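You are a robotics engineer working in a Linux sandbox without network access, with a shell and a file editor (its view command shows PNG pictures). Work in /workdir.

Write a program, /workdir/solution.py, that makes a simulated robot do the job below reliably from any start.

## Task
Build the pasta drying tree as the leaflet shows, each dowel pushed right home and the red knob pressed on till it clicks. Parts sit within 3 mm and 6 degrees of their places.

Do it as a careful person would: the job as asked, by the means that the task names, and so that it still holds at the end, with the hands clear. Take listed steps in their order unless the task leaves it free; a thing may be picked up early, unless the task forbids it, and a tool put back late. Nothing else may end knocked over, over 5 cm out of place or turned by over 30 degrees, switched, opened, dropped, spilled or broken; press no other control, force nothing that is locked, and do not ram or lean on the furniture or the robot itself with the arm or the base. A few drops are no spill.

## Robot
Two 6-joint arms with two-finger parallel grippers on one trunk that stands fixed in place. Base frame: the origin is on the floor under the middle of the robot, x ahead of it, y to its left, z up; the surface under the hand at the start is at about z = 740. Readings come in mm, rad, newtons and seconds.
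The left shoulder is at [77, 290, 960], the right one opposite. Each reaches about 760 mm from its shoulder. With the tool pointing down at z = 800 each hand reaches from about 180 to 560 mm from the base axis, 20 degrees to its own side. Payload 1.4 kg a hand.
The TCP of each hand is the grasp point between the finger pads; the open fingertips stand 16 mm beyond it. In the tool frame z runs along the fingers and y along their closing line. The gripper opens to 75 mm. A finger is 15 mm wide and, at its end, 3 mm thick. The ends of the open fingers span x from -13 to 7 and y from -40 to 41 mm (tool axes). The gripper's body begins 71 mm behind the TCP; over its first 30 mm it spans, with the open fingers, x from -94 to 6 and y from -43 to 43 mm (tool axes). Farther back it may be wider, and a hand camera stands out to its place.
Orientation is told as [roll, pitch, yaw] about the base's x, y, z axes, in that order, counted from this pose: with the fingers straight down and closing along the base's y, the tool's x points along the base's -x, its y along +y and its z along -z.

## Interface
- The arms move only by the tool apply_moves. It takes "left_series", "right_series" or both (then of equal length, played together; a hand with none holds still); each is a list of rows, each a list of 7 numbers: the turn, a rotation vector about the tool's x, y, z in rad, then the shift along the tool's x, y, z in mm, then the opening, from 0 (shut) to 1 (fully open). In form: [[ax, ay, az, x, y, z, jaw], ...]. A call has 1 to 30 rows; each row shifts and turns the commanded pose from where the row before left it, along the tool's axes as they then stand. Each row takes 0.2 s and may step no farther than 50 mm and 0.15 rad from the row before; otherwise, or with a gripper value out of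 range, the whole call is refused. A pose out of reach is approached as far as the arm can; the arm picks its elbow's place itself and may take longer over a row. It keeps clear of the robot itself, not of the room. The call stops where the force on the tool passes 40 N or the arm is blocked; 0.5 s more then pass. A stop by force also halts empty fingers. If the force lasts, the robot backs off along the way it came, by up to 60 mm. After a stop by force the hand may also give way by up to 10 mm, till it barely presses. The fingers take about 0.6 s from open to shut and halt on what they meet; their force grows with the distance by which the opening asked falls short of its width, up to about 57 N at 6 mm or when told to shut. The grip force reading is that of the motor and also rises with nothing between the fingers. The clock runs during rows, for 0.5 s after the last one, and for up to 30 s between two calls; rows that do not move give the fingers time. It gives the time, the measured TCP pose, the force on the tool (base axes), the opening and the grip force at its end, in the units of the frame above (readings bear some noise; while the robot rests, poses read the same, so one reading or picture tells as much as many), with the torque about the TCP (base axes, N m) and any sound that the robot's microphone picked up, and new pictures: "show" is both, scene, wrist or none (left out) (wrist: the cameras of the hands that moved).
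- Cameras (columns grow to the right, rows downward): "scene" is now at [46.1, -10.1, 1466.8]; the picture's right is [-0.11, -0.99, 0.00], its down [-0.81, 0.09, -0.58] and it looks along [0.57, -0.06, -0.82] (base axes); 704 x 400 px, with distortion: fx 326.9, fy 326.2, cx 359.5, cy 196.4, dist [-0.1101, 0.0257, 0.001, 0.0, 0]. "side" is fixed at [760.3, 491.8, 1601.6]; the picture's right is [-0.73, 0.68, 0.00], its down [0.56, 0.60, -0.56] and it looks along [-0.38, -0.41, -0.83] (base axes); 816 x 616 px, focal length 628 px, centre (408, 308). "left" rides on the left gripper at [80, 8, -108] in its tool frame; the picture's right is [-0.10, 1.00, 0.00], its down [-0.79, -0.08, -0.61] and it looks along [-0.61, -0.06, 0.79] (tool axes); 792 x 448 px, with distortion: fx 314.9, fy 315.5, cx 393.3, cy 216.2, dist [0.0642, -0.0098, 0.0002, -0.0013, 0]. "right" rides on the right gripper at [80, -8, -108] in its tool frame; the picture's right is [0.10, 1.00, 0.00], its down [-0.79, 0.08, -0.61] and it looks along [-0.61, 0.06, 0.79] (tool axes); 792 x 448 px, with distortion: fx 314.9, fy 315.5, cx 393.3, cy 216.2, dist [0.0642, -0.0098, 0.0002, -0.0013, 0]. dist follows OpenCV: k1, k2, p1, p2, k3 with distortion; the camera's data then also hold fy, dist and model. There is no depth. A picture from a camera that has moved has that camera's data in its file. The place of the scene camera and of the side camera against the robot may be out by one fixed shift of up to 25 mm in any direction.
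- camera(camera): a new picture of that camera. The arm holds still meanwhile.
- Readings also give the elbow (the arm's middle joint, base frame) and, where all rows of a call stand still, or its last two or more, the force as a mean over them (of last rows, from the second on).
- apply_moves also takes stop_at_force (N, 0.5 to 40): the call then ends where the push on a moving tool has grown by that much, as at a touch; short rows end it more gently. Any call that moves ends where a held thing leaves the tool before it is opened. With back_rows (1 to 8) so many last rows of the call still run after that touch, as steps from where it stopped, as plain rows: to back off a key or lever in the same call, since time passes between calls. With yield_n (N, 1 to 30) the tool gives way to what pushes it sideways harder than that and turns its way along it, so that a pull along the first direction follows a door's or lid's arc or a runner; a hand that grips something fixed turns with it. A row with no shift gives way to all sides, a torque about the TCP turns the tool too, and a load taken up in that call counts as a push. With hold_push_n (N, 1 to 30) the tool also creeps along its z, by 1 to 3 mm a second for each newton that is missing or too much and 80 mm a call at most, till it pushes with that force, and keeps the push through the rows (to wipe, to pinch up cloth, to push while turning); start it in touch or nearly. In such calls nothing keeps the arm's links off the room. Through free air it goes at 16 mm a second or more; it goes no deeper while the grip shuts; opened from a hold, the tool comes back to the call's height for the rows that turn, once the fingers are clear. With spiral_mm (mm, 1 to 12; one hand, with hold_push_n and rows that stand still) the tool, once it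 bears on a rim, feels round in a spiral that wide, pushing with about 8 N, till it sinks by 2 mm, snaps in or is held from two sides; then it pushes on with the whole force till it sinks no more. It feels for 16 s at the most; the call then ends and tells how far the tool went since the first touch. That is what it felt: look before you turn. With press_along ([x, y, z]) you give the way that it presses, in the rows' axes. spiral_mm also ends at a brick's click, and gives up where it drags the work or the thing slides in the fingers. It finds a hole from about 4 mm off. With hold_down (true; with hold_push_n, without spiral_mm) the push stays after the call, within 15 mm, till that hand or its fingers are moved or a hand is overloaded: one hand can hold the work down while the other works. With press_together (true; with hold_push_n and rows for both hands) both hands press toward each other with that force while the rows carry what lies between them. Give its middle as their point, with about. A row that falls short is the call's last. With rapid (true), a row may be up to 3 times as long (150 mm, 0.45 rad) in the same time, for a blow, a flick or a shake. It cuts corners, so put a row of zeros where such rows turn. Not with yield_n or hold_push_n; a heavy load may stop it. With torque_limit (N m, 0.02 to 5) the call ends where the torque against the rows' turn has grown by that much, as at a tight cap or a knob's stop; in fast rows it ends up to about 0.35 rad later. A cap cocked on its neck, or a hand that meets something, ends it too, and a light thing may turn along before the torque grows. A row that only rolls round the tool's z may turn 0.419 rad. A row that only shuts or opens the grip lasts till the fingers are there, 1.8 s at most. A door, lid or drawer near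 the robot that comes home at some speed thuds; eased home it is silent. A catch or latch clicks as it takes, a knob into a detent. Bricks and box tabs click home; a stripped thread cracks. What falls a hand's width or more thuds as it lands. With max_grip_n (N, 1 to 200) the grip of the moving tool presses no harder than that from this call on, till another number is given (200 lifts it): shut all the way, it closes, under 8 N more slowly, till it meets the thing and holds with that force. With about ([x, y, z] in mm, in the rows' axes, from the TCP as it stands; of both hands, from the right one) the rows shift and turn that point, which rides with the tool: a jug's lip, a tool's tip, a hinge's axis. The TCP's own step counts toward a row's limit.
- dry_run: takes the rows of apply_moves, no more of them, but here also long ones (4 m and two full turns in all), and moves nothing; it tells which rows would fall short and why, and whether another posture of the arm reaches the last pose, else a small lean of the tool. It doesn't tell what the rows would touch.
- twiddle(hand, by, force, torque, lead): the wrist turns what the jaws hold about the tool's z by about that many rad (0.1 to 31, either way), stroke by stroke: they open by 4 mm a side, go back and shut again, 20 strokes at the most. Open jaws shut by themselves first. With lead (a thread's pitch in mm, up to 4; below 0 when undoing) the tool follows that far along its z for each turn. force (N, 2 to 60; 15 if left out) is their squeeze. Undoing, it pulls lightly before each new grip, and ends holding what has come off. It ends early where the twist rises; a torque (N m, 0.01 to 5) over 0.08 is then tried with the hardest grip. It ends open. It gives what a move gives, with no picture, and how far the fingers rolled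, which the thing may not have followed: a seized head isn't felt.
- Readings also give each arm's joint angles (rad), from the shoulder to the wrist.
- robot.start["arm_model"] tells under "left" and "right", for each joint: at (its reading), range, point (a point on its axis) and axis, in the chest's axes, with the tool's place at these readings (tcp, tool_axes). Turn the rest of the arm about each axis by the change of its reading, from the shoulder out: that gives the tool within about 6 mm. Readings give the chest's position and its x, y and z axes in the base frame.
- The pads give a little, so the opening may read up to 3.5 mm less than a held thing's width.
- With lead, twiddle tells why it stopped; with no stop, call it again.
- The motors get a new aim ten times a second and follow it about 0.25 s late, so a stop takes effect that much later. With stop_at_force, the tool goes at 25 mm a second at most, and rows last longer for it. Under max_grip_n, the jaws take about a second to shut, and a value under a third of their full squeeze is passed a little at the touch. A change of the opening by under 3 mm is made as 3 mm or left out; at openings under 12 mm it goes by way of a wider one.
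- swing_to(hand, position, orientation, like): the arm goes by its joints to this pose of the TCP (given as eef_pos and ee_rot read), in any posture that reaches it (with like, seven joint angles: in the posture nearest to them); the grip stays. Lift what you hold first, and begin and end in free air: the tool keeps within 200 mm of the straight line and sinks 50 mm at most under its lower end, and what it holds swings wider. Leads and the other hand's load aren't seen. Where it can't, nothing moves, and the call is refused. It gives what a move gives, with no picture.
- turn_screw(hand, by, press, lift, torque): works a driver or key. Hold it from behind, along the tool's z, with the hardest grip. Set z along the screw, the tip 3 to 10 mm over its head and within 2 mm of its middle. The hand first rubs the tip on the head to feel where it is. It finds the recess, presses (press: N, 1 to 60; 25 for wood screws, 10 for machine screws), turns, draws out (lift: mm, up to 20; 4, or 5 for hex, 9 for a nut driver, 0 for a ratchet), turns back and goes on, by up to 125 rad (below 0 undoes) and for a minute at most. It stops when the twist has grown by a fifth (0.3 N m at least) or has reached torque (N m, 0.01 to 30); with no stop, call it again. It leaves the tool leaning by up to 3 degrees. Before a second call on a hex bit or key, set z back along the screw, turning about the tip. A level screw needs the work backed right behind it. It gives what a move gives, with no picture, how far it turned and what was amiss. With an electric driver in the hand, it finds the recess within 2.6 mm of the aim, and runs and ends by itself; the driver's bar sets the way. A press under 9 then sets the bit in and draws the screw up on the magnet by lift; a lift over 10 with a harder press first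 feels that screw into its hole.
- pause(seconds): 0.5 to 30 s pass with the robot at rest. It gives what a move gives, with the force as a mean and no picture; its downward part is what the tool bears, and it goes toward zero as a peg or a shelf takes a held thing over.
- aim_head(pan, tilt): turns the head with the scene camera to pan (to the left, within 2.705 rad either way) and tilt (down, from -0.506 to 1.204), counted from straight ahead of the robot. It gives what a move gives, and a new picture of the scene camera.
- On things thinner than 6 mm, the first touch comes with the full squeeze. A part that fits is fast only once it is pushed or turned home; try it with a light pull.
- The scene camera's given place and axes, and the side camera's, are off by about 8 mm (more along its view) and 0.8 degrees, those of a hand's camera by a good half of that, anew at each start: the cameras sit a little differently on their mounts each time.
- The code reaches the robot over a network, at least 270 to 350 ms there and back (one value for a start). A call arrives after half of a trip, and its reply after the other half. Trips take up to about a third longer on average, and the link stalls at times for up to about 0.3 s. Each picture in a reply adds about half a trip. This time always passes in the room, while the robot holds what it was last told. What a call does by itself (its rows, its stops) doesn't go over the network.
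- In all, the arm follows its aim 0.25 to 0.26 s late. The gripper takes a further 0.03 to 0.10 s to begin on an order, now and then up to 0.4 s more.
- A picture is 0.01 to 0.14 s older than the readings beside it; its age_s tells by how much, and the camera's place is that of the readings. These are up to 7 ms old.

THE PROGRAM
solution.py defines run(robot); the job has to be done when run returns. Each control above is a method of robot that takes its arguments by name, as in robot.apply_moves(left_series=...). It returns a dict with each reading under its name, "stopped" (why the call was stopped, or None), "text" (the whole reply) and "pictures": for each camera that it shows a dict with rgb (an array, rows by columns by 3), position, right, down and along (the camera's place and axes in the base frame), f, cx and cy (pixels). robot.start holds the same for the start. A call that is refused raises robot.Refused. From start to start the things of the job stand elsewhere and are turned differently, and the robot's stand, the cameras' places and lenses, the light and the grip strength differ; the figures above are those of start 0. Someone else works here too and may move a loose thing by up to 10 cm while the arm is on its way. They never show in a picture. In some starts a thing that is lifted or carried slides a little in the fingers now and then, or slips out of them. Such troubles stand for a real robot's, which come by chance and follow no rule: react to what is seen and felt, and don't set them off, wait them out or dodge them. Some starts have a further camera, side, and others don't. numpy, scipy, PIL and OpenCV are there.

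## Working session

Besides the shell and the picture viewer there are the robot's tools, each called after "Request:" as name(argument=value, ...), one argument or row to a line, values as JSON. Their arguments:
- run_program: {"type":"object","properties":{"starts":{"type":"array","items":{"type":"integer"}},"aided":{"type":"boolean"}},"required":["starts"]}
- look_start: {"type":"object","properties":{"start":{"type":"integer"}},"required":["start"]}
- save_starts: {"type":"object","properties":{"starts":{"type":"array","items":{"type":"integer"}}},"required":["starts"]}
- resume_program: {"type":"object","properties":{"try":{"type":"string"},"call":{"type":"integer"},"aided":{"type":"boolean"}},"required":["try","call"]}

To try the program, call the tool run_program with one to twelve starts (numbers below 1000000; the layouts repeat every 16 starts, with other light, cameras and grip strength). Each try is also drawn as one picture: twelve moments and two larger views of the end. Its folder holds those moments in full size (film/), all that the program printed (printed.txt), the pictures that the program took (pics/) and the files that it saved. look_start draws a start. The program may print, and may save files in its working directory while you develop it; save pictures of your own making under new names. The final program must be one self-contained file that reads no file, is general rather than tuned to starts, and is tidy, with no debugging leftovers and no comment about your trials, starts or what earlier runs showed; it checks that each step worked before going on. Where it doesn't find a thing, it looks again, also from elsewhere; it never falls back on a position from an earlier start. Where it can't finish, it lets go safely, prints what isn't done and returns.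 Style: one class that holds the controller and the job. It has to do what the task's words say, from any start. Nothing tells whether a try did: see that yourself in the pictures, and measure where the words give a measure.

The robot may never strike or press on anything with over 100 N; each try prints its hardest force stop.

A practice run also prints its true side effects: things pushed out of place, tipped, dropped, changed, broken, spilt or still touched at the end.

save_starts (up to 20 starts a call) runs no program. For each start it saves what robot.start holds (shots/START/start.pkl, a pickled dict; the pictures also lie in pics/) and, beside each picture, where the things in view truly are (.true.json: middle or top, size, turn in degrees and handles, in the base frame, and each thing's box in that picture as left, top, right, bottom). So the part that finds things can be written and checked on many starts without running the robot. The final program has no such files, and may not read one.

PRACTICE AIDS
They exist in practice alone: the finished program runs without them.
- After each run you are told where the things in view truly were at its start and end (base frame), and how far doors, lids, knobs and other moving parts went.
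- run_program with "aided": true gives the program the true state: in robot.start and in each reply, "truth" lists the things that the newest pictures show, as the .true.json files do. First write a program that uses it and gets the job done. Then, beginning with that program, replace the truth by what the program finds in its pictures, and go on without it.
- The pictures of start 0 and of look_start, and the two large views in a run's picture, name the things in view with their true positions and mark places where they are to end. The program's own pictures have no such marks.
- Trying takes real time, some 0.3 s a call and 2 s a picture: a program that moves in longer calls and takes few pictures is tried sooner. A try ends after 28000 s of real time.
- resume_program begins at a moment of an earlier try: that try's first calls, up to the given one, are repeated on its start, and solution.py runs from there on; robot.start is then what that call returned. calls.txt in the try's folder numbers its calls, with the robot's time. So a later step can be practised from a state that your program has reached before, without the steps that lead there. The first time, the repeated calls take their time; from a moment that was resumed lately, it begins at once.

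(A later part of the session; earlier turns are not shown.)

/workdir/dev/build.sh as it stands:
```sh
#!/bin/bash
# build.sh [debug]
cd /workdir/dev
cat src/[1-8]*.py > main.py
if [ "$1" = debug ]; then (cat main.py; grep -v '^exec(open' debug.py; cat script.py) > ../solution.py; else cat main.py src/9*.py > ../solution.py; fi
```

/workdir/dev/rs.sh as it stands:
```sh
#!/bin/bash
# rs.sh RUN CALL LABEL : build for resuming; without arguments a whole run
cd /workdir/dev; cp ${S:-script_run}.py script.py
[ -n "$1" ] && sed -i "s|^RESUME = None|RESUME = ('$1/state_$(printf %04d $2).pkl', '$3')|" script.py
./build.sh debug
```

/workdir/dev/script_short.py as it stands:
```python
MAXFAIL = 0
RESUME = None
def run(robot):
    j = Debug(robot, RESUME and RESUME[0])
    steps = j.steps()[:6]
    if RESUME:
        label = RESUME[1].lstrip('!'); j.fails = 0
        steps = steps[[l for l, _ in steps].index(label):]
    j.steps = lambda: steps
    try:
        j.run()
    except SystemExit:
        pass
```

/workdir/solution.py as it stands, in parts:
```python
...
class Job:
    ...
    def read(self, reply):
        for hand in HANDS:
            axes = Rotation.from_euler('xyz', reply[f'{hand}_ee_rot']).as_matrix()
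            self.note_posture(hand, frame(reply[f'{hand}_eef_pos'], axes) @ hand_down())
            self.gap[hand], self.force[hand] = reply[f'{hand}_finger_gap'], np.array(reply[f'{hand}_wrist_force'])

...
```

```bash
cd /workdir/dev; diff -r src src_v11; S=script_short ./rs.sh
```

```text
diff -r src/20_robot.py src_v11/20_robot.py
97,102d96
< def gap_to_plate(hand, joints, gap):
<     """How far the robot's own guard, which goes by the joints' readings, takes the fingers' roots to be from its plate."""
<     roots = np.array([(x, side * (gap / 2 + 24), -57, 3) for x in (-92, 6) for side in (-1, 1)])
<     return gap_to_box(place_balls(arm_at(hand, joints).tool, roots), *ROBOT_PLATE)
< 
< 
diff -r src/30_shapes.py src_v11/30_shapes.py
195c195
< def cross_grips(slack=24):
---
> def cross_grips():
197,198c197
<     costs = (places / 55) ** 2 + (pitches / 45) ** 2
<     return grips(np.c_[0 * places, places, 0 * places + 18], pitches, yaws, 50, costs, slack=slack)
---
>     return grips(np.c_[0 * places, places, 0 * places + 18], pitches, yaws, 50, (places / 55) ** 2 + (pitches / 45) ** 2)
245c244
< MOVING_GRIPS = {'foot': [GRIPS['foot']], 'cross': [GRIPS['cross'], edgewise_grips(), cross_grips(11)],
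---
> MOVING_GRIPS = {'foot': [GRIPS['foot']], 'cross': [GRIPS['cross'], edgewise_grips()],
diff -r src/60_motion.py src_v11/60_motion.py
35d34
<         gaps.append(gap_to_plate(hand, joints, gap))
diff -r src/75_carry.py src_v11/75_carry.py
12,13c12
<             apart = np.abs((holds - bad) * (60, 60, 60, 1)).max((-1, -2))
<             costs += 1.5 * (apart < 8) + 0.5 * (apart < 40)
---
>             costs += 2 * (np.abs((holds - bad) * (60, 60, 60, 1)).max((-1, -2)) < 8)
154,156d152
<     def foot_is_laid(self):
<         return length(self.pose('foot')[:2, 3] - self.site) <= 25
< 
160,161d155
<         if name == 'cross' and self.foot_is_laid():
<             goals = self.pose('foot') @ JOINS[name].seats
diff -r src/85_job.py src_v11/85_job.py
58c58
<         if name == 'cross' and name in self.loose() and not self.foot_is_laid():
---
>         if name == 'cross' and name in self.loose() and length(self.pose('foot')[:2, 3] - self.site) > 25:
```

Request:
run_program(
  starts=[148],
  aided=true,
)

```text
start 148: the program ran to its end; ended at 106 s after 50 calls; force stops 0; side effects: none; picture: runs/062_start148/film.png
truly, at the start (base frame, mm): pegged foot bar middle [643.0, -41.0, 768.0], turned 90.0 degrees; cross bar middle [238.0, 52.0, 755.0], turned -178.0 degrees; plain post middle [414.0, -80.0, 800.0], turned 30.0 degrees; drilled post middle [319.0, -350.0, 828.0], turned -95.0 degrees; dowel middle [216.0, 374.0, 761.0], turned -96.0 degrees; dowel middle [256.0, 370.0, 761.0], turned -96.0 degrees; dowel middle [295.0, 366.0, 761.0], turned -96.0 degrees; dowel middle [335.0, 362.0, 761.0], turned -96.0 degrees; dowel middle [375.0, 358.0, 761.0], turned -96.0 degrees; dowel middle [415.0, 354.0, 761.0], turned -96.0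 degrees; dowel middle [455.0, 350.0, 761.0], turned -96.0 degrees; dowel middle [494.0, 346.0, 761.0], turned -96.0 degrees; top knob middle [301.0, -256.0, 758.0], turned -10.0 degrees; dowel rest middle [355.0, 360.0, 751.0], turned -96.0 degrees
truly, at the end (base frame, mm): pegged foot bar middle [643.0, -41.0, 768.0], turned 90.0 degrees; cross bar middle [238.0, 52.0, 755.0], turned -178.0 degrees; plain post middle [435.0, -273.0, 800.0], turned 2.0 degrees; drilled post middle [319.0, -350.0, 828.0], turned -95.0 degrees; dowel middle [216.0, 374.0, 761.0], turned -96.0 degrees; dowel middle [256.0, 370.0, 761.0], turned -96.0 degrees; dowel middle [295.0, 366.0, 761.0], turned -96.0 degrees; dowel middle [335.0, 362.0, 761.0], turned -96.0 degrees; dowel middle [375.0, 358.0, 761.0], turned -96.0 degrees; dowel middle [415.0, 354.0, 761.0], turned -96.0 degrees; dowel middle [455.0, 350.0, 761.0], turned -96.0 degrees; dowel middle [494.0, 346.0, 761.0], turned -96.0 degrees; top knob middle [351.0, -287.0, 758.0], turned -10.0 degrees; dowel rest middle [355.0, 360.0, 751.0], turned -96.0 degrees
```

```bash
cd /workdir/dev; tail -5 ../runs/062_start148/notes.txt | cut -c1-200; sed -i 's/^MAXFAIL = 0/MAXFAIL = 3/; s/\[:6\]/[:4]/' script_short.py; S=script_short ./rs.sh
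```

```text
[47 98s] GRIP knob right p5 [-0.  0. 26.] cost 0.4
[50 105s] see r cross=100 d2=98 d4=99 d6=96 d7=86 d8=96 drilled=97 knob=18 plain=100 MISSED knob 0.8s
[50 105s] see r knob=100  0.1s
[50 105s] FAIL the foot bar RuntimeError('the knob is not where it was') confirm:1611 < take_hold:1674 < take_hold:2348 < pick_up:1720 < put_aside:1819 < clear_site:2123 < lay_foot:2132
[50 105s] CHECKPOINT failed
```

Request:
run_program(
  starts=[148],
  aided=true,
)

```text
start 148: the program ran to its end; ended at 280 s after 145 calls; force stops 0; side effects: none; picture: runs/063_start148/film.png
truly, at the start (base frame, mm): pegged foot bar middle [643.0, -41.0, 768.0], turned 90.0 degrees; cross bar middle [238.0, 52.0, 755.0], turned -178.0 degrees; plain post middle [414.0, -80.0, 800.0], turned 30.0 degrees; drilled post middle [319.0, -350.0, 828.0], turned -95.0 degrees; dowel middle [216.0, 374.0, 761.0], turned -96.0 degrees; dowel middle [256.0, 370.0, 761.0], turned -96.0 degrees; dowel middle [295.0, 366.0, 761.0], turned -96.0 degrees; dowel middle [335.0, 362.0, 761.0], turned -96.0 degrees; dowel middle [375.0, 358.0, 761.0], turned -96.0 degrees; dowel middle [415.0, 354.0, 761.0], turned -96.0 degrees; dowel middle [455.0, 350.0, 761.0], turned -96.0 degrees; dowel middle [494.0, 346.0, 761.0], turned -96.0 degrees; top knob middle [301.0, -256.0, 758.0], turned -10.0 degrees; dowel rest middle [355.0, 360.0, 751.0], turned -96.0 degrees
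truly, at the end (base frame, mm): pegged foot bar middle [410.0, -44.0, 768.0], turned 122.0 degrees; cross bar middle [410.0, -44.0, 755.0], turned 122.0 degrees; plain post middle [434.0, -270.0, 800.0], turned 2.0 degrees; drilled post middle [319.0, -350.0, 828.0], turned -95.0 degrees; dowel middle [216.0, 374.0, 761.0], turned -96.0 degrees; dowel middle [256.0, 370.0, 761.0], turned -96.0 degrees; dowel middle [295.0, 366.0, 761.0], turned -96.0 degrees; dowel middle [335.0, 362.0, 761.0], turned -96.0 degrees; dowel middle [375.0, 358.0, 761.0], turned -96.0 degrees; dowel middle [415.0, 354.0, 761.0], turned -96.0 degrees; dowel middle [455.0, 350.0, 761.0], turned -96.0 degrees; dowel middle [494.0, 346.0, 761.0], turned -96.0 degrees; top knob middle [408.0, -363.0, 758.0], turned -24.0 degrees; dowel rest middle [355.0, 360.0, 751.0], turned -96.0 degrees
```

```bash
cd /workdir/dev; grep 'GRIP\|FAIL\|TEXT' ../runs/063_start148/notes.txt | cut -c1-150; ./build.sh; cp ../solution.py solution_v12.py; rm -rf src_v12; cp -r src src_v12; python3 -m pyflakes ../solution.py 2>/dev/null; python3 -c "import ast;ast.parse(open('/workdir/solution.py').read())"; md5sum ../solution.py; awk 'length>140' ../solution.py | wc -l; cat ends.py
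```

```text
[22 57s] GRIP plain right p16 [ 1. -0. 68.] cost 0.3
[44 93s] GRIP knob right p15 [-1.  0. 26.] cost 0.9
[63 130s] GRIP foot right p38 [ 0.  3. 50.] cost 1.5
[94 185s] GRIP cross left p10 [ -0. -47.  23.] cost 2.7
6a5f9af88913f84ca7203b7d42433610  ../solution.py
0
"""ends.py : lines 'start: post xy; 8 dowels xyz; knob xyz' on stdin"""
import sys,numpy as np
for l in sys.stdin:
    if ':' not in l: continue
    n,r=l.split(':'); v=np.array(r.replace(';',' ').split(),float); p,d,k=v[:2],v[2:26].reshape(8,3),v[26:]
    rad=np.linalg.norm(d[:,:2]-p,axis=1); dz=d[:,2]-(907+15.1*np.arange(8))
    print(n,'radii',rad.round(1),'max dz',np.abs(dz).max().round(1),'knob',k-(*p,1049))
```

Request:
run_program(
  starts=[160,161,162,163,164,165,166,167,168,169,170,171],
)

```text
start 160: the program ran to its end; ended at 1214 s after 719 calls; force stops 0; side effects: none; picture: runs/064_start160/film.png
truly, at the start (base frame, mm): pegged foot bar middle [366.0, -9.0, 768.0], turned 108.0 degrees; cross bar middle [535.0, -22.0, 755.0], turned -167.0 degrees; plain post middle [387.0, -403.0, 800.0], turned 62.0 degrees; drilled post middle [453.0, -247.0, 828.0], turned -32.0 degrees; dowel middle [279.0, 247.0, 761.0], turned -74.0 degrees; dowel middle [317.0, 259.0, 761.0], turned -74.0 degrees; dowel middle [356.0, 270.0, 761.0], turned -74.0 degrees; dowel middle [394.0, 281.0, 761.0], turned -74.0 degrees; dowel middle [433.0, 292.0, 761.0], turned -74.0 degrees; dowel middle [471.0, 304.0, 761.0], turned -74.0 degrees; dowel middle [509.0, 315.0, 761.0], turned -74.0 degrees; dowel middle [548.0, 326.0, 761.0], turned -74.0 degrees; top knob middle [312.0, -445.0, 758.0], turned -168.0 degrees; dowel rest middle [413.0, 287.0, 751.0],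 turned -74.0 degrees
truly, at the end (base frame, mm): pegged foot bar middle [400.0, -50.0, 768.0], turned 62.0 degrees; cross bar middle [400.0, -50.0, 755.0], turned -117.0 degrees; plain post middle [400.0, -50.0, 830.0], turned 61.0 degrees; drilled post middle [400.0, -50.0, 953.0], turned -120.0 degrees; dowel middle [327.0, -8.0, 907.0], turned -30.0 degrees; dowel middle [319.0, -71.0, 922.0], turned 14.0 degrees; dowel middle [356.0, -122.0, 937.0], turned 59.0 degrees; dowel middle [422.0, -131.0, 952.0], turned 105.0 degrees; dowel middle [474.0, -91.0, 967.0], turned 151.0 degrees; dowel middle [481.0, -27.0, 982.0], turned -164.0 degrees; dowel middle [443.0, 22.0, 998.0], turned -120.0 degrees; dowel middle [379.0, 31.0, 1013.0], turned -75.0 degrees; top knob middle [400.0, -50.0, 1049.0], turned -81.0 degrees; dowel rest middle [412.0, 286.0, 751.0], turned -73.0 degrees
Trouble with the foot bar: the foot bar is not where it was

start 161: the program ran to its end; ended at 1389 s after 851 calls; force stops 0; side effects: none; picture: runs/064_start161/film.png
truly, at the start (base frame, mm): pegged foot bar middle [466.0, 67.0, 768.0], turned -33.0 degrees; cross bar middle [467.0, -266.0, 755.0], turned -76.0 degrees; plain post middle [271.0, -322.0, 800.0], turned 74.0 degrees; drilled post middle [354.0, -466.0, 828.0], turned 68.0 degrees; dowel middle [291.0, 371.0, 761.0], turned -91.0 degrees; dowel middle [331.0, 371.0, 761.0], turned -91.0 degrees; dowel middle [371.0, 370.0, 761.0], turned -91.0 degrees; dowel middle [411.0, 370.0, 761.0], turned -91.0 degrees; dowel middle [451.0, 369.0, 761.0], turned -91.0 degrees; dowel middle [491.0, 369.0, 761.0], turned -91.0 degrees; dowel middle [531.0, 368.0, 761.0], turned -91.0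 degrees; dowel middle [571.0, 368.0, 761.0], turned -91.0 degrees; top knob middle [452.0, -373.0, 758.0], turned 156.0 degrees; dowel rest middle [431.0, 370.0, 751.0], turned -91.0 degrees
truly, at the end (base frame, mm): pegged foot bar middle [392.0, -49.0, 768.0], turned 61.0 degrees; cross bar middle [392.0, -49.0, 755.0], turned 61.0 degrees; plain post middle [392.0, -49.0, 830.0], turned -120.0 degrees; drilled post middle [392.0, -49.0, 953.0], turned -122.0 degrees; dowel middle [321.0, -5.0, 907.0], turned 148.0 degrees; dowel middle [311.0, -69.0, 922.0], turned -166.0 degrees; dowel middle [348.0, -121.0, 938.0], turned -122.0 degrees; dowel middle [412.0, -131.0, 953.0], turned -77.0 degrees; dowel middle [464.0, -94.0, 968.0], turned -32.0 degrees; dowel middle [474.0, -30.0, 983.0], turned 13.0 degrees; dowel middle [436.0, 22.0, 999.0], turned 58.0 degrees; dowel middle [374.0, 33.0, 1014.0], turned 103.0 degrees; top knob middle [392.0, -49.0, 1049.0], turned -147.0 degrees; dowel rest middle [428.0, 370.0, 751.0], turned -91.0 degrees

start 162: the program ran to its end; ended at 1324 s after 805 calls; force stops 0; side effects: none; picture: runs/064_start162/film.png
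truly, at the start (base frame, mm): pegged foot bar middle [437.0, -69.0, 768.0], turned -46.0 degrees; cross bar middle [250.0, -438.0, 755.0], turned 145.0 degrees; plain post middle [260.0, 64.0, 800.0], turned 20.0 degrees; drilled post middle [299.0, -237.0, 828.0], turned 173.0 degrees; dowel middle [211.0, 246.0, 761.0], turned -94.0 degrees; dowel middle [251.0, 243.0, 761.0], turned -94.0 degrees; dowel middle [291.0, 241.0, 761.0], turned -94.0 degrees; dowel middle [330.0, 238.0, 761.0], turned -94.0 degrees; dowel middle [370.0, 235.0, 761.0], turned -94.0 degrees; dowel middle [410.0, 232.0, 761.0], turned -94.0 degrees; dowel middle [450.0, 229.0, 761.0], turned -94.0 degrees; dowel middle [490.0, 226.0, 761.0], turned -94.0 degrees; top knob middle [213.0, -96.0, 758.0], turned 90.0 degrees; dowel rest middle [350.0, 236.0, 751.0], turned -94.0 degrees; leaflet middle [663.0, 379.0, 873.0], turned -90.0 degrees
truly, at the end (base frame, mm): pegged foot bar middle [398.0, -53.0, 768.0], turned 61.0 degrees; cross bar middle [398.0, -53.0, 755.0], turned -119.0 degrees; plain post middle [398.0, -53.0, 830.0], turned 60.0 degrees; drilled post middle [398.0, -53.0, 953.0], turned -122.0 degrees; dowel middle [326.0, -9.0, 907.0], turned -32.0 degrees; dowel middle [316.0, -72.0, 922.0], turned 13.0 degrees; dowel middle [353.0, -124.0, 938.0], turned 58.0 degrees; dowel middle [416.0, -135.0, 953.0], turned 103.0 degrees; dowel middle [469.0, -97.0, 969.0], turned 148.0 degrees; dowel middle [480.0, -34.0, 982.0], turned -167.0 degrees; dowel middle [442.0, 18.0, 998.0], turned -122.0 degrees; dowel middle [379.0, 29.0, 1014.0], turned -77.0 degrees; top knob middle [398.0, -53.0, 1049.0], turned 114.0 degrees; dowel rest middle [353.0, 236.0, 751.0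], turned -94.0 degrees

start 163: the program ran to its end; ended at 1487 s after 855 calls; force stops 0; side effects: none; picture: runs/064_start163/film.png
truly, at the start (base frame, mm): pegged foot bar middle [566.0, -100.0, 768.0], turned 171.0 degrees; cross bar middle [499.0, -200.0, 755.0], turned -93.0 degrees; plain post middle [534.0, -441.0, 800.0], turned 28.0 degrees; drilled post middle [440.0, -300.0, 828.0], turned -176.0 degrees; dowel middle [398.0, 262.0, 761.0], turned -118.0 degrees; dowel middle [434.0, 243.0, 761.0], turned -118.0 degrees; dowel middle [469.0, 224.0, 761.0], turned -118.0 degrees; dowel middle [504.0, 206.0, 761.0], turned -118.0 degrees; dowel middle [540.0, 187.0, 761.0], turned -118.0 degrees; dowel middle [575.0, 168.0, 761.0], turned -118.0 degrees; dowel middle [610.0, 149.0, 761.0], turned -118.0 degrees; dowel middle [645.0, 130.0, 761.0], turned -118.0 degrees; top knob middle [343.0, -54.0, 758.0], turned -114.0 degrees; dowel rest middle [522.0, 196.0, 751.0], turned -118.0 degrees
truly, at the end (base frame, mm): pegged foot bar middle [424.0, -42.0, 768.0], turned -117.0 degrees; cross bar middle [424.0, -42.0, 755.0], turned 64.0 degrees; plain post middle [424.0, -42.0, 830.0], turned 62.0 degrees; drilled post middle [424.0, -43.0, 953.0], turned -119.0 degrees; dowel middle [351.0, 1.0, 907.0], turned 149.0 degrees; dowel middle [343.0, -67.0, 922.0], turned -163.0 degrees; dowel middle [382.0, -116.0, 937.0], turned -119.0 degrees; dowel middle [446.0, -124.0, 952.0], turned -75.0 degrees; dowel middle [497.0, -84.0, 968.0], turned -30.0 degrees; dowel middle [505.0, -20.0, 983.0], turned 15.0 degrees; dowel middle [465.0, 31.0, 998.0], turned 60.0 degrees; dowel middle [401.0, 38.0, 1013.0], turned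 105.0 degrees; top knob middle [424.0, -43.0, 1049.0], turned -111.0 degrees

start 164: the program ran to its end; ended at 1558 s after 929 calls; force stops 0; side effects: none; picture: runs/064_start164/film.png
truly, at the start (base frame, mm): pegged foot bar middle [643.0, -41.0, 768.0], turned 90.0 degrees; cross bar middle [238.0, 52.0, 755.0], turned -178.0 degrees; plain post middle [414.0, -80.0, 800.0], turned 30.0 degrees; drilled post middle [319.0, -350.0, 828.0], turned -95.0 degrees; dowel middle [216.0, 374.0, 761.0], turned -96.0 degrees; dowel middle [256.0, 370.0, 761.0], turned -96.0 degrees; dowel middle [295.0, 366.0, 761.0], turned -96.0 degrees; dowel middle [335.0, 362.0, 761.0], turned -96.0 degrees; dowel middle [375.0, 358.0, 761.0], turned -96.0 degrees; dowel middle [415.0, 354.0, 761.0], turned -96.0 degrees; dowel middle [455.0, 350.0, 761.0], turned -96.0 degrees; dowel middle [494.0, 346.0, 761.0], turned -96.0 degrees; top knob middle [301.0, -256.0, 758.0], turned -10.0 degrees; dowel rest middle [355.0, 360.0, 751.0], turned -96.0 degrees
truly, at the end (base frame, mm): pegged foot bar middle [406.0, -29.0, 768.0], turned 65.0 degrees; cross bar middle [406.0, -29.0, 755.0], turned 65.0 degrees; plain post middle [406.0, -29.0, 830.0], turned 63.0 degrees; drilled post middle [406.0, -29.0, 953.0], turned -118.0 degrees; dowel middle [331.0, 9.0, 907.0], turned 153.0 degrees; dowel middle [326.0, -55.0, 922.0], turned -162.0 degrees; dowel middle [367.0, -104.0, 937.0], turned -117.0 degrees; dowel middle [431.0, -110.0, 953.0], turned -72.0 degrees; dowel middle [481.0, -68.0, 968.0], turned -27.0 degrees; dowel middle [486.0, -4.0, 984.0], turned 18.0 degrees; dowel middle [444.0, 46.0, 999.0], turned 63.0 degrees;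 dowel middle [380.0, 51.0, 1014.0], turned 108.0 degrees; top knob middle [406.0, -29.0, 1049.0], turned 34.0 degrees; dowel rest middle [356.0, 360.0, 751.0], turned -96.0 degrees
Trouble with dowel 1: the robot cut a move short

start 165: the program ran to its end; ended at 1335 s after 811 calls; force stops 0; side effects: none; picture: runs/064_start165/film.png
truly, at the start (base frame, mm): pegged foot bar middle [428.0, -106.0, 768.0], turned -83.0 degrees; cross bar middle [473.0, -514.0, 755.0], turned -83.0 degrees; plain post middle [284.0, -148.0, 800.0], turned 38.0 degrees; drilled post middle [519.0, -66.0, 828.0], turned -115.0 degrees; dowel middle [252.0, 282.0, 761.0], turned -90.0 degrees; dowel middle [292.0, 282.0, 761.0], turned -90.0 degrees; dowel middle [332.0, 282.0, 761.0], turned -90.0 degrees; dowel middle [372.0, 283.0, 761.0], turned -90.0 degrees; dowel middle [412.0, 283.0, 761.0], turned -90.0 degrees; dowel middle [452.0, 283.0, 761.0], turned -90.0 degrees; dowel middle [492.0, 284.0, 761.0], turned -90.0 degrees; dowel middle [532.0, 284.0, 761.0], turned -90.0 degrees; top knob middle [230.0, -371.0, 758.0], turned -88.0 degrees; dowel rest middle [392.0, 283.0, 751.0], turned -90.0 degrees; leaflet middle [703.0, 183.0, 873.0], turned -101.0 degrees
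truly, at the end (base frame, mm): pegged foot bar middle [386.0, -43.0, 768.0], turned -117.0 degrees; cross bar middle [386.0, -43.0, 755.0], turned -117.0 degrees; plain post middle [386.0, -43.0, 830.0], turned 62.0 degrees; drilled post middle [386.0, -43.0, 953.0], turned -119.0 degrees; dowel middle [313.0, -2.0, 907.0], turned -30.0 degrees; dowel middle [305.0, -67.0, 922.0], turned 16.0 degrees; dowel middle [345.0, -117.0, 938.0], turned 61.0 degrees; dowel middle [408.0, -125.0, 953.0], turned 105.0 degrees; dowel middle [459.0, -84.0, 968.0], turned 151.0 degrees; dowel middle [467.0, -20.0, 983.0], turned -164.0 degrees; dowel middle [427.0, 30.0, 998.0], turned -119.0 degrees; dowel middle [363.0, 37.0, 1014.0], turned -74.0 degrees; top knob middle [386.0, -43.0, 1049.0], turned 91.0 degrees; dowel rest middle [393.0, 283.0, 751.0], turned -90.0 degrees

start 166: the program ran to its end; ended at 1330 s after 729 calls; force stops 0; side effects: none; picture: runs/064_start166/film.png
truly, at the start (base frame, mm): pegged foot bar middle [488.0, -121.0, 768.0], turned 106.0 degrees; cross bar middle [440.0, -501.0, 755.0], turned -94.0 degrees; plain post middle [641.0, -268.0, 800.0], turned 68.0 degrees; drilled post middle [457.0, -355.0, 828.0], turned -178.0 degrees; dowel middle [386.0, 144.0, 761.0], turned -75.0 degrees; dowel middle [424.0, 154.0, 761.0], turned -75.0 degrees; dowel middle [463.0, 164.0, 761.0], turned -75.0 degrees; dowel middle [502.0, 174.0, 761.0], turned -75.0 degrees; dowel middle [540.0, 185.0, 761.0], turned -75.0 degrees; dowel middle [579.0, 195.0, 761.0], turned -75.0 degrees; dowel middle [618.0, 205.0, 761.0], turned -75.0 degrees; dowel middle [657.0, 215.0, 761.0], turned -75.0 degrees; top knob middle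 [374.0, -306.0, 758.0], turned -54.0 degrees; dowel rest middle [521.0, 180.0, 751.0], turned -75.0 degrees
truly, at the end (base frame, mm): pegged foot bar middle [423.0, -99.0, 768.0], turned -119.0 degrees; cross bar middle [423.0, -99.0, 755.0], turned 61.0 degrees; plain post middle [423.0, -99.0, 830.0], turned -121.0 degrees; drilled post middle [423.0, -99.0, 953.0], turned -121.0 degrees; dowel middle [351.0, -55.0, 907.0], turned -32.0 degrees; dowel middle [341.0, -118.0, 922.0], turned 13.0 degrees; dowel middle [379.0, -171.0, 937.0], turned 59.0 degrees; dowel middle [444.0, -180.0, 952.0], turned 104.0 degrees; dowel middle [496.0, -141.0, 967.0], turned 150.0 degrees; dowel middle [504.0, -77.0, 982.0], turned -165.0 degrees; dowel middle [465.0, -26.0, 997.0], turned -120.0 degrees; dowel middle [401.0, -18.0, 1012.0], turned -75.0 degrees; top knob middle [423.0, -99.0, 1049.0], turned -11.0 degrees
Trouble with the foot bar: the foot bar is not where it was
Trouble with the cross bar: stopped in row 8 (right hand): the held thing left the tool; the commanded pose is now the measured one

start 167: the program ran to its end; ended at 1391 s after 809 calls; force stops 0; side effects: none; picture: runs/064_start167/film.png
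truly, at the start (base frame, mm): pegged foot bar middle [445.0, 172.0, 768.0], turned -161.0 degrees; cross bar middle [511.0, -222.0, 755.0], turned -117.0 degrees; plain post middle [289.0, 24.0, 800.0], turned -126.0 degrees; drilled post middle [235.0, -247.0, 828.0], turned -138.0 degrees; dowel middle [233.0, 371.0, 761.0], turned -94.0 degrees; dowel middle [272.0, 368.0, 761.0], turned -94.0 degrees; dowel middle [312.0, 366.0, 761.0], turned -94.0 degrees; dowel middle [352.0, 363.0, 761.0], turned -94.0 degrees; dowel middle [392.0, 360.0, 761.0], turned -94.0 degrees; dowel middle [432.0, 358.0, 761.0], turned -94.0 degrees; dowel middle [472.0, 355.0, 761.0], turned -94.0 degrees; dowel middle [512.0, 353.0, 761.0], turned -94.0 degrees; top knob middle [360.0, -371.0, 758.0], turned 38.0 degrees; dowel rest middle [372.0, 362.0, 751.0], turned -94.0 degrees; leaflet middle [726.0, 240.0, 873.0], turned -82.0 degrees
truly, at the end (base frame, mm): pegged foot bar middle [393.0, -41.0, 768.0], turned -119.0 degrees; cross bar middle [393.0, -41.0, 755.0], turned 62.0 degrees; plain post middle [393.0, -41.0, 830.0], turned -120.0 degrees; drilled post middle [393.0, -41.0, 953.0], turned -121.0 degrees; dowel middle [321.0, 3.0, 907.0], turned 148.0 degrees; dowel middle [311.0, -61.0, 922.0], turned -167.0 degrees; dowel middle [348.0, -112.0, 937.0], turned -122.0 degrees; dowel middle [412.0, -123.0, 952.0], turned -77.0 degrees; dowel middle [464.0, -85.0, 967.0], turned -32.0 degrees; dowel middle [474.0, -21.0, 984.0], turned 13.0 degrees; dowel middle [437.0, 31.0, 999.0], turned 59.0 degrees; dowel middle [374.0, 41.0, 1013.0], turned 103.0 degrees; top knob middle [393.0, -41.0, 1049.0], turned 96.0 degrees; dowel rest middle [374.0, 362.0,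 751.0], turned -94.0 degrees

start 168: the program ran to its end; ended at 1276 s after 772 calls; force stops 0; side effects: none; picture: runs/064_start168/film.png
truly, at the start (base frame, mm): pegged foot bar middle [345.0, 106.0, 768.0], turned -87.0 degrees; cross bar middle [452.0, -124.0, 755.0], turned -95.0 degrees; plain post middle [239.0, 40.0, 800.0], turned 87.0 degrees; drilled post middle [442.0, -274.0, 828.0], turned -148.0 degrees; dowel middle [254.0, 418.0, 761.0], turned -90.0 degrees; dowel middle [294.0, 418.0, 761.0], turned -90.0 degrees; dowel middle [334.0, 418.0, 761.0], turned -90.0 degrees; dowel middle [374.0, 418.0, 761.0], turned -90.0 degrees; dowel middle [414.0, 419.0, 761.0], turned -90.0 degrees; dowel middle [454.0, 419.0, 761.0], turned -90.0 degrees; dowel middle [494.0, 419.0, 761.0], turned -90.0 degrees; dowel middle [534.0, 420.0, 761.0], turned -90.0 degrees; top knob middle [222.0, -304.0, 758.0], turned -100.0 degrees; dowel rest middle [394.0, 419.0, 751.0], turned -90.0 degrees; leaflet middle [663.0, 366.0, 873.0], turned -89.0 degrees
truly, at the end (base frame, mm): pegged foot bar middle [406.0, -34.0, 768.0], turned -116.0 degrees; cross bar middle [406.0, -34.0, 755.0], turned 64.0 degrees; plain post middle [406.0, -33.0, 830.0], turned 63.0 degrees; drilled post middle [406.0, -34.0, 953.0], turned -119.0 degrees; dowel middle [333.0, 7.0, 907.0], turned 151.0 degrees; dowel middle [326.0, -59.0, 922.0], turned -162.0 degrees; dowel middle [368.0, -108.0, 937.0], turned -117.0 degrees; dowel middle [430.0, -114.0, 953.0], turned -73.0 degrees; dowel middle [480.0, -73.0, 968.0], turned -28.0 degrees; dowel middle [486.0, -8.0, 982.0], turned 18.0 degrees; dowel middle [447.0, 40.0, 999.0], turned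 62.0 degrees; dowel middle [382.0, 47.0, 1014.0], turned 107.0 degrees; top knob middle [406.0, -34.0, 1049.0], turned 171.0 degrees; dowel rest middle [394.0, 418.0, 751.0], turned -89.0 degrees

start 169: the program ran to its end; ended at 1685 s after 888 calls; force stops 0; side effects: none; picture: runs/064_start169/film.png
truly, at the start (base frame, mm): pegged foot bar middle [490.0, 253.0, 768.0], turned 176.0 degrees; cross bar middle [713.0, 8.0, 755.0], turned -1.0 degrees; plain post middle [473.0, -77.0, 800.0], turned 16.0 degrees; drilled post middle [556.0, 20.0, 828.0], turned 64.0 degrees; dowel middle [376.0, 413.0, 761.0], turned -93.0 degrees; dowel middle [416.0, 411.0, 761.0], turned -93.0 degrees; dowel middle [456.0, 409.0, 761.0], turned -93.0 degrees; dowel middle [496.0, 407.0, 761.0], turned -93.0 degrees; dowel middle [536.0, 405.0, 761.0], turned -93.0 degrees; dowel middle [576.0, 404.0, 761.0], turned -93.0 degrees; dowel middle [616.0, 402.0, 761.0], turned -93.0 degrees; dowel middle [656.0, 400.0, 761.0], turned -93.0 degrees; top knob middle [353.0, 1.0, 758.0], turned -107.0 degrees; dowel rest middle [516.0, 406.0, 751.0], turned -93.0 degrees
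truly, at the end (base frame, mm): pegged foot bar middle [428.0, -41.0, 768.0], turned -117.0 degrees; cross bar middle [428.0, -41.0, 755.0], turned 64.0 degrees; plain post middle [428.0, -41.0, 830.0], turned -118.0 degrees; drilled post middle [428.0, -41.0, 953.0], turned -119.0 degrees; dowel middle [355.0, 0.0, 907.0], turned 150.0 degrees; dowel middle [348.0, -66.0, 922.0], turned -163.0 degrees; dowel middle [389.0, -116.0, 937.0], turned -118.0 degrees; dowel middle [453.0, -122.0, 952.0], turned -73.0 degrees; dowel middle [501.0, -83.0, 967.0], turned -30.0 degrees; dowel middle [509.0, -19.0, 982.0], turned 16.0 degrees; dowel middle [470.0, 32.0, 998.0], turned 61.0 degrees; dowel middle [405.0, 39.0, 1014.0], turned 106.0 degrees; top knob middle [428.0, -41.0, 1049.0], turned -121.0 degrees; dowel rest middle [515.0, 406.0, 751.0], turned -93.0 degrees; ribbed roller middle [337.0, -835.0, 766.0], turned -90.0 degrees

start 170: the program ran to its end; ended at 1378 s after 730 calls; force stops 0; side effects: none; picture: runs/064_start170/film.png
truly, at the start (base frame, mm): pegged foot bar middle [610.0, 108.0, 768.0], turned -162.0 degrees; cross bar middle [456.0, -114.0, 755.0], turned -153.0 degrees; plain post middle [400.0, 165.0, 800.0], turned -64.0 degrees; drilled post middle [269.0, -208.0, 828.0], turned -80.0 degrees; dowel middle [325.0, 392.0, 761.0], turned -103.0 degrees; dowel middle [364.0, 382.0, 761.0], turned -103.0 degrees; dowel middle [403.0, 373.0, 761.0], turned -103.0 degrees; dowel middle [442.0, 364.0, 761.0], turned -103.0 degrees; dowel middle [481.0, 355.0, 761.0], turned -103.0 degrees; dowel middle [520.0, 345.0, 761.0], turned -103.0 degrees; dowel middle [559.0, 336.0, 761.0], turned -103.0 degrees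; dowel middle [597.0, 327.0, 761.0], turned -103.0 degrees; top knob middle [364.0, -323.0, 758.0], turned -161.0 degrees; dowel rest middle [461.0, 359.0, 751.0], turned -103.0 degrees
truly, at the end (base frame, mm): pegged foot bar middle [391.0, -25.0, 768.0], turned 61.0 degrees; cross bar middle [391.0, -25.0, 755.0], turned -119.0 degrees; plain post middle [391.0, -25.0, 830.0], turned -121.0 degrees; drilled post middle [391.0, -25.0, 953.0], turned -122.0 degrees; dowel middle [319.0, 18.0, 907.0], turned 149.0 degrees; dowel middle [310.0, -46.0, 922.0], turned -166.0 degrees; dowel middle [349.0, -98.0, 937.0], turned -120.0 degrees; dowel middle [412.0, -106.0, 952.0], turned -75.0 degrees; dowel middle [464.0, -68.0, 967.0], turned -30.0 degrees; dowel middle [473.0, -6.0, 983.0], turned 13.0 degrees; dowel middle [436.0, 46.0, 999.0], turned 58.0 degrees; dowel middle [373.0, 57.0, 1014.0], turned 103.0 degrees; top knob middle [391.0, -25.0, 1049.0], turned -134.0 degrees; dowel rest middle [462.0, 359.0, 751.0], turned -103.0 degrees; ribbed roller middle [287.0, -785.0, 766.0], turned -90.0 degrees; smooth roller middle [352.0, -785.0, 766.0], turned -90.0 degrees
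Trouble with the foot bar: stopped in row 6 (left hand): the held thing left the tool; the commanded pose is now the measured one

start 171: the program ran to its end; ended at 1410 s after 807 calls; force stops 0; side effects: none; picture: runs/064_start171/film.png
truly, at the start (base frame, mm): pegged foot bar middle [585.0, -194.0, 768.0], turned -6.0 degrees; cross bar middle [304.0, -257.0, 755.0], turned -171.0 degrees; plain post middle [407.0, -93.0, 800.0], turned 93.0 degrees; drilled post middle [565.0, -70.0, 828.0], turned -4.0 degrees; dowel middle [335.0, 422.0, 761.0], turned -110.0 degrees; dowel middle [372.0, 409.0, 761.0], turned -110.0 degrees; dowel middle [410.0, 395.0, 761.0], turned -110.0 degrees; dowel middle [447.0, 381.0, 761.0], turned -110.0 degrees; dowel middle [485.0, 368.0, 761.0], turned -110.0 degrees; dowel middle [523.0, 354.0, 761.0], turned -110.0 degrees; dowel middle [560.0, 340.0, 761.0], turned -110.0 degrees; dowel middle [598.0, 327.0, 761.0], turned -110.0 degrees; top knob middle [431.0, -295.0, 758.0], turned 6.0 degrees; dowel rest middle [466.0, 374.0, 751.0], turned -110.0 degrees
truly, at the end (base frame, mm): pegged foot bar middle [403.0, -39.0, 768.0], turned -119.0 degrees; cross bar middle [403.0, -39.0, 755.0], turned 61.0 degrees; plain post middle [403.0, -39.0, 830.0], turned 60.0 degrees; drilled post middle [403.0, -39.0, 953.0], turned -121.0 degrees; dowel middle [331.0, 4.0, 907.0], turned 149.0 degrees; dowel middle [322.0, -61.0, 922.0], turned -165.0 degrees; dowel middle [359.0, -111.0, 937.0], turned -121.0 degrees; dowel middle [422.0, -121.0, 952.0], turned -77.0 degrees; dowel middle [476.0, -81.0, 967.0], turned -30.0 degrees; dowel middle [484.0, -17.0, 982.0], turned 15.0 degrees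; dowel middle [447.0, 32.0, 998.0], turned 59.0 degrees; dowel middle [383.0, 42.0, 1013.0], turned 104.0 degrees; top knob middle [403.0, -39.0, 1049.0], turned 80.0 degrees; dowel rest middle [466.0, 375.0, 751.0], turned -110.0 degrees
```

```bash
cd /workdir/dev; md5sum ../solution.py solution_v12.py; python3 ends.py <<'E'
160: 400 -50; 327 -8 907 319 -71 922 356 -122 937 422 -131 952 474 -91 967 481 -27 982 443 22 998 379 31 1013; 400 -50 1049
161: 392 -49; 321 -5 907 311 -69 922 348 -121 938 412 -131 953 464 -94 968 474 -30 983 436 22 999 374 33 1014; 392 -49 1049
162: 398 -53; 326 -9 907 316 -72 922 353 -124 938 416 -135 953 469 -97 969 480 -34 982 442 18 998 379 29 1014; 398 -53 1049
163: 424 -43; 351 1 907 343 -67 922 382 -116 937 446 -124 952 497 -84 968 505 -20 983 465 31 998 401 38 1013; 424 -43 1049
164: 406 -29; 331 9 907 326 -55 922 367 -104 937 431 -110 953 481 -68 968 486 -4 984 444 46 999 380 51 1014; 406 -29 1049
165: 386 -43; 313 -2 907 305 -67 922 345 -117 938 408 -125 953 459 -84 968 467 -20 983 427 30 998 363 37 1014; 386 -43 1049
166: 423 -99; 351 -55 907 341 -118 922 379 -171 937 444 -180 952 496 -141 967 504 -77 982 465 -26 997 401 -18 1012; 423 -99 1049
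167: 393 -41; 321 3 907 311 -61 922 348 -112 937 412 -123 952 464 -85 967 474 -21 984 437 31 999 374 41 1013; 393 -41 1049
168: 406 -34; 333 7 907 326 -59 922 368 -108 937 430 -114 953 480 -73 968 486 -8 982 447 40 999 382 47 1014; 406 -34 1049
169: 428 -41; 355 0 907 348 -66 922 389 -116 937 453 -122 952 501 -83 967 509 -19 982 470 32 998 405 39 1014; 428 -41 1049
170: 391 -25; 319 18 907 310 -46 922 349 -98 937 412 -106 952 464 -68 967 473 -6 983 436 46 999 373 57 1014; 391 -25 1049
171: 403 -39; 331 4 907 322 -61 922 359 -111 937 422 -121 952 476 -81 967 484 -17 982 447 32 998 383 42 1013; 403 -39 1049
E
for d in ../runs/064_start*; do echo "$(basename $d): $(tr '\n' '|' < $d/printed.txt)"; done; grep -n -i 'debug\|pickle\|open(\|truth\|trial\|start [0-9]' ../solution.py; grep -c '^class ' ../solution.py; grep -n '^class \|^def run\|^import\|^from' ../solution.py; ls /workdir
```

```text
6a5f9af88913f84ca7203b7d42433610  ../solution.py
6a5f9af88913f84ca7203b7d42433610  solution_v12.py
160 radii [84.2 83.7 84.4 83.9 84.6 84.2 83.9 83.7] max dz 0.5 knob [0. 0. 0.]
161 radii [83.5 83.4 84.4 84.4 84.9 84.2 83.5 84. ] max dz 1.4 knob [0. 0. 0.]
162 radii [84.4 84.2 84.1 84.  83.5 84.2 83.5 84.2] max dz 1.6 knob [0. 0. 0.]
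163 radii [85.2 84.5 84.2 83.9 83.7 84.2 84.6 84.2] max dz 0.6 knob [0. 0. 0.]
164 radii [84.1 84.1 84.5 84.8 84.5 83.8 84.1 84.1] max dz 1.5 knob [0. 0. 0.]
165 radii [83.7 84.5 84.6 84.9 83.7 84.2 83.7 83.2] max dz 1.3 knob [0. 0. 0.]
166 radii [84.4 84.2 84.4 83.7 84.2 83.9 84.2 83.9] max dz 0.7 knob [0. 0. 0.]
167 radii [84.4 84.4 84.1 84.2 83.5 83.4 84.4 84.2] max dz 1.5 knob [0. 0. 0.]
168 radii [83.7 83.8 83.2 83.5 83.6 84.1 84.6 84.5] max dz 1.4 knob [0. 0. 0.]
169 radii [83.7 83.8 84.5 84.8 84.2 83.9 84.2 83.2] max dz 1.3 knob [0. 0. 0.]
170 radii [83.9 83.7 84.2 83.7 84.7 84.2 84.1 84. ] max dz 1.4 knob [0. 0. 0.]
171 radii [83.9 83.9 84.4 84.2 84.2 83.9 83.5 83.4] max dz 0.5 knob [0. 0. 0.]
064_start160: Trouble with the foot bar: the foot bar is not where it was|
064_start161: 
064_start162: 
064_start163: 
064_start164: Trouble with dowel 1: the robot cut a move short|
064_start165: 
064_start166: Trouble with the foot bar: the foot bar is not where it was|Trouble with the cross bar: stopped in row 8 (right hand): the held thing left the tool; the commanded pose is now the measured one|
064_start167: 
064_start168: 
064_start169: 
064_start170: Trouble with the foot bar: stopped in row 6 (left hand): the held thing left the tool; the commanded pose is now the measured one|
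064_start171: 
1
7:import re
8:from copy import copy
9:from functools import partial
10:from itertools import product
11:from types import SimpleNamespace as Box
13:import cv2
14:import numpy as np
15:from scipy.spatial import ConvexHull
16:from scipy.spatial.transform import Rotation
660:class Job:
2229:def run(robot):
dev
pics
runs
shots
solution.py
solution_v8_backup.txt
start0
```

View /workdir/runs/064_start166/film.png

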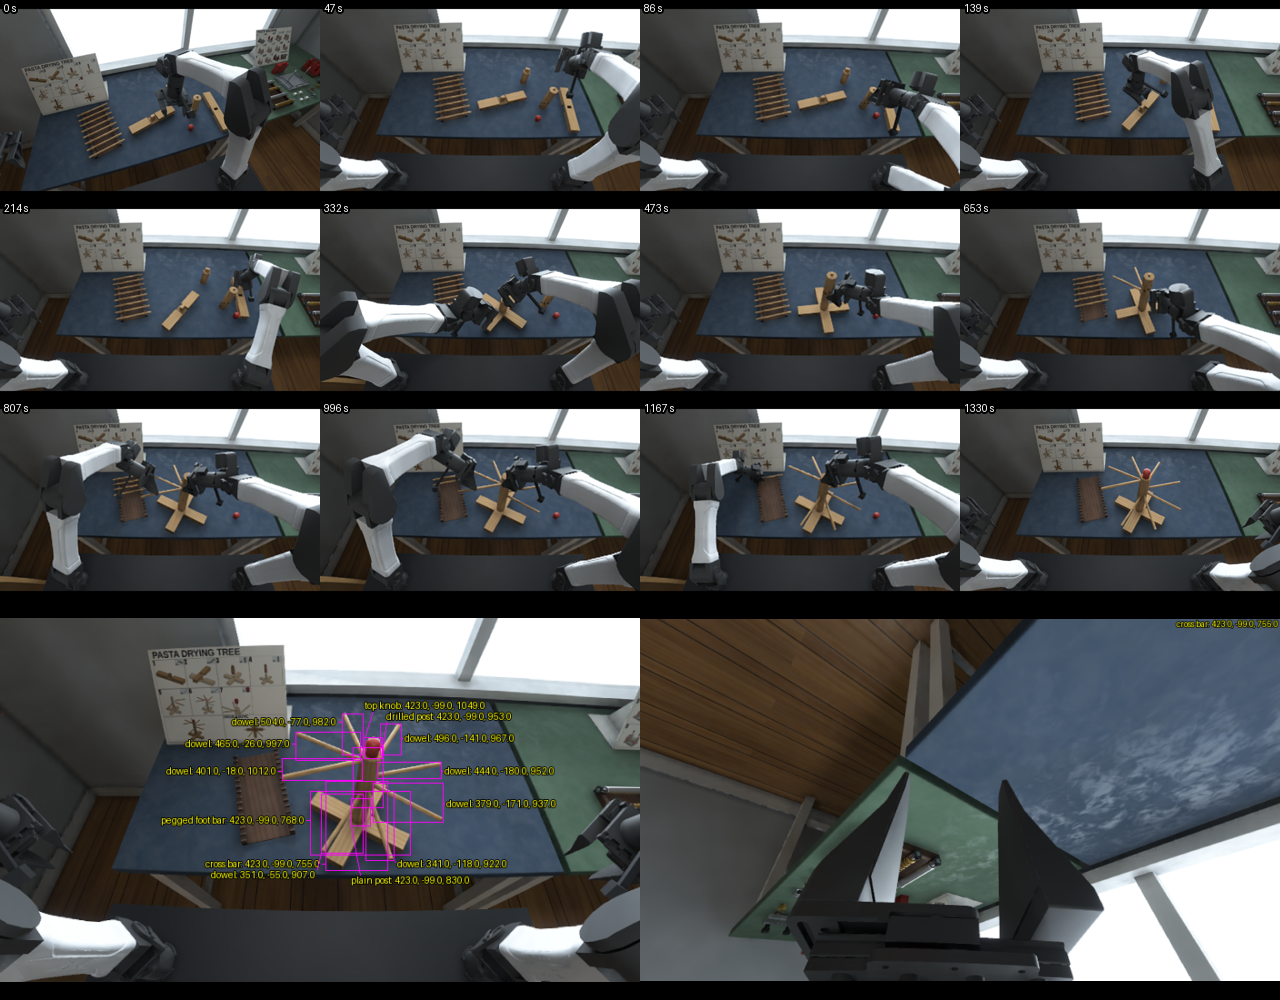

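View /workdir/runs/064_start164/film.png

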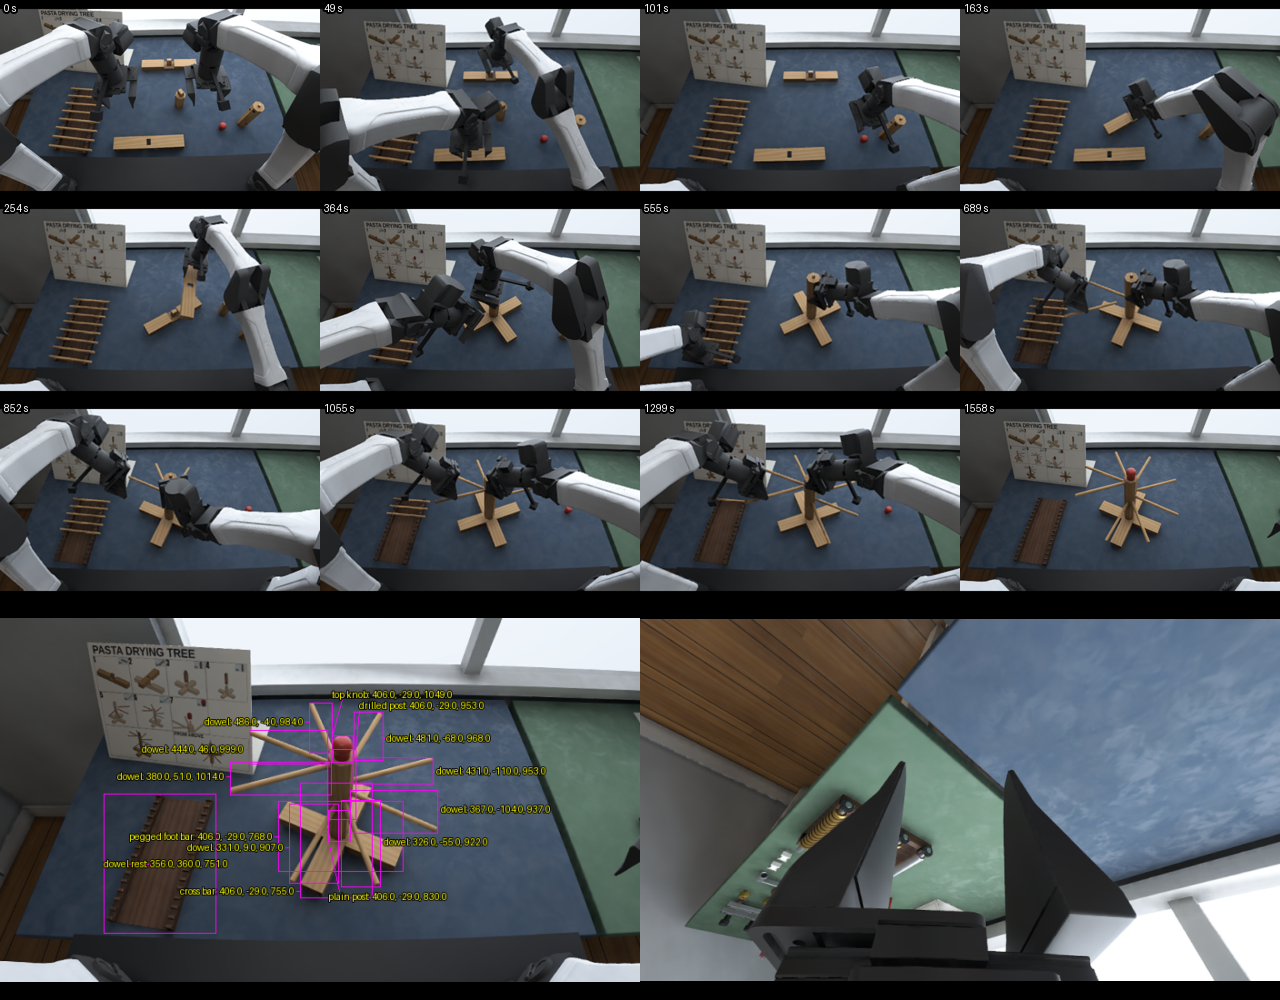

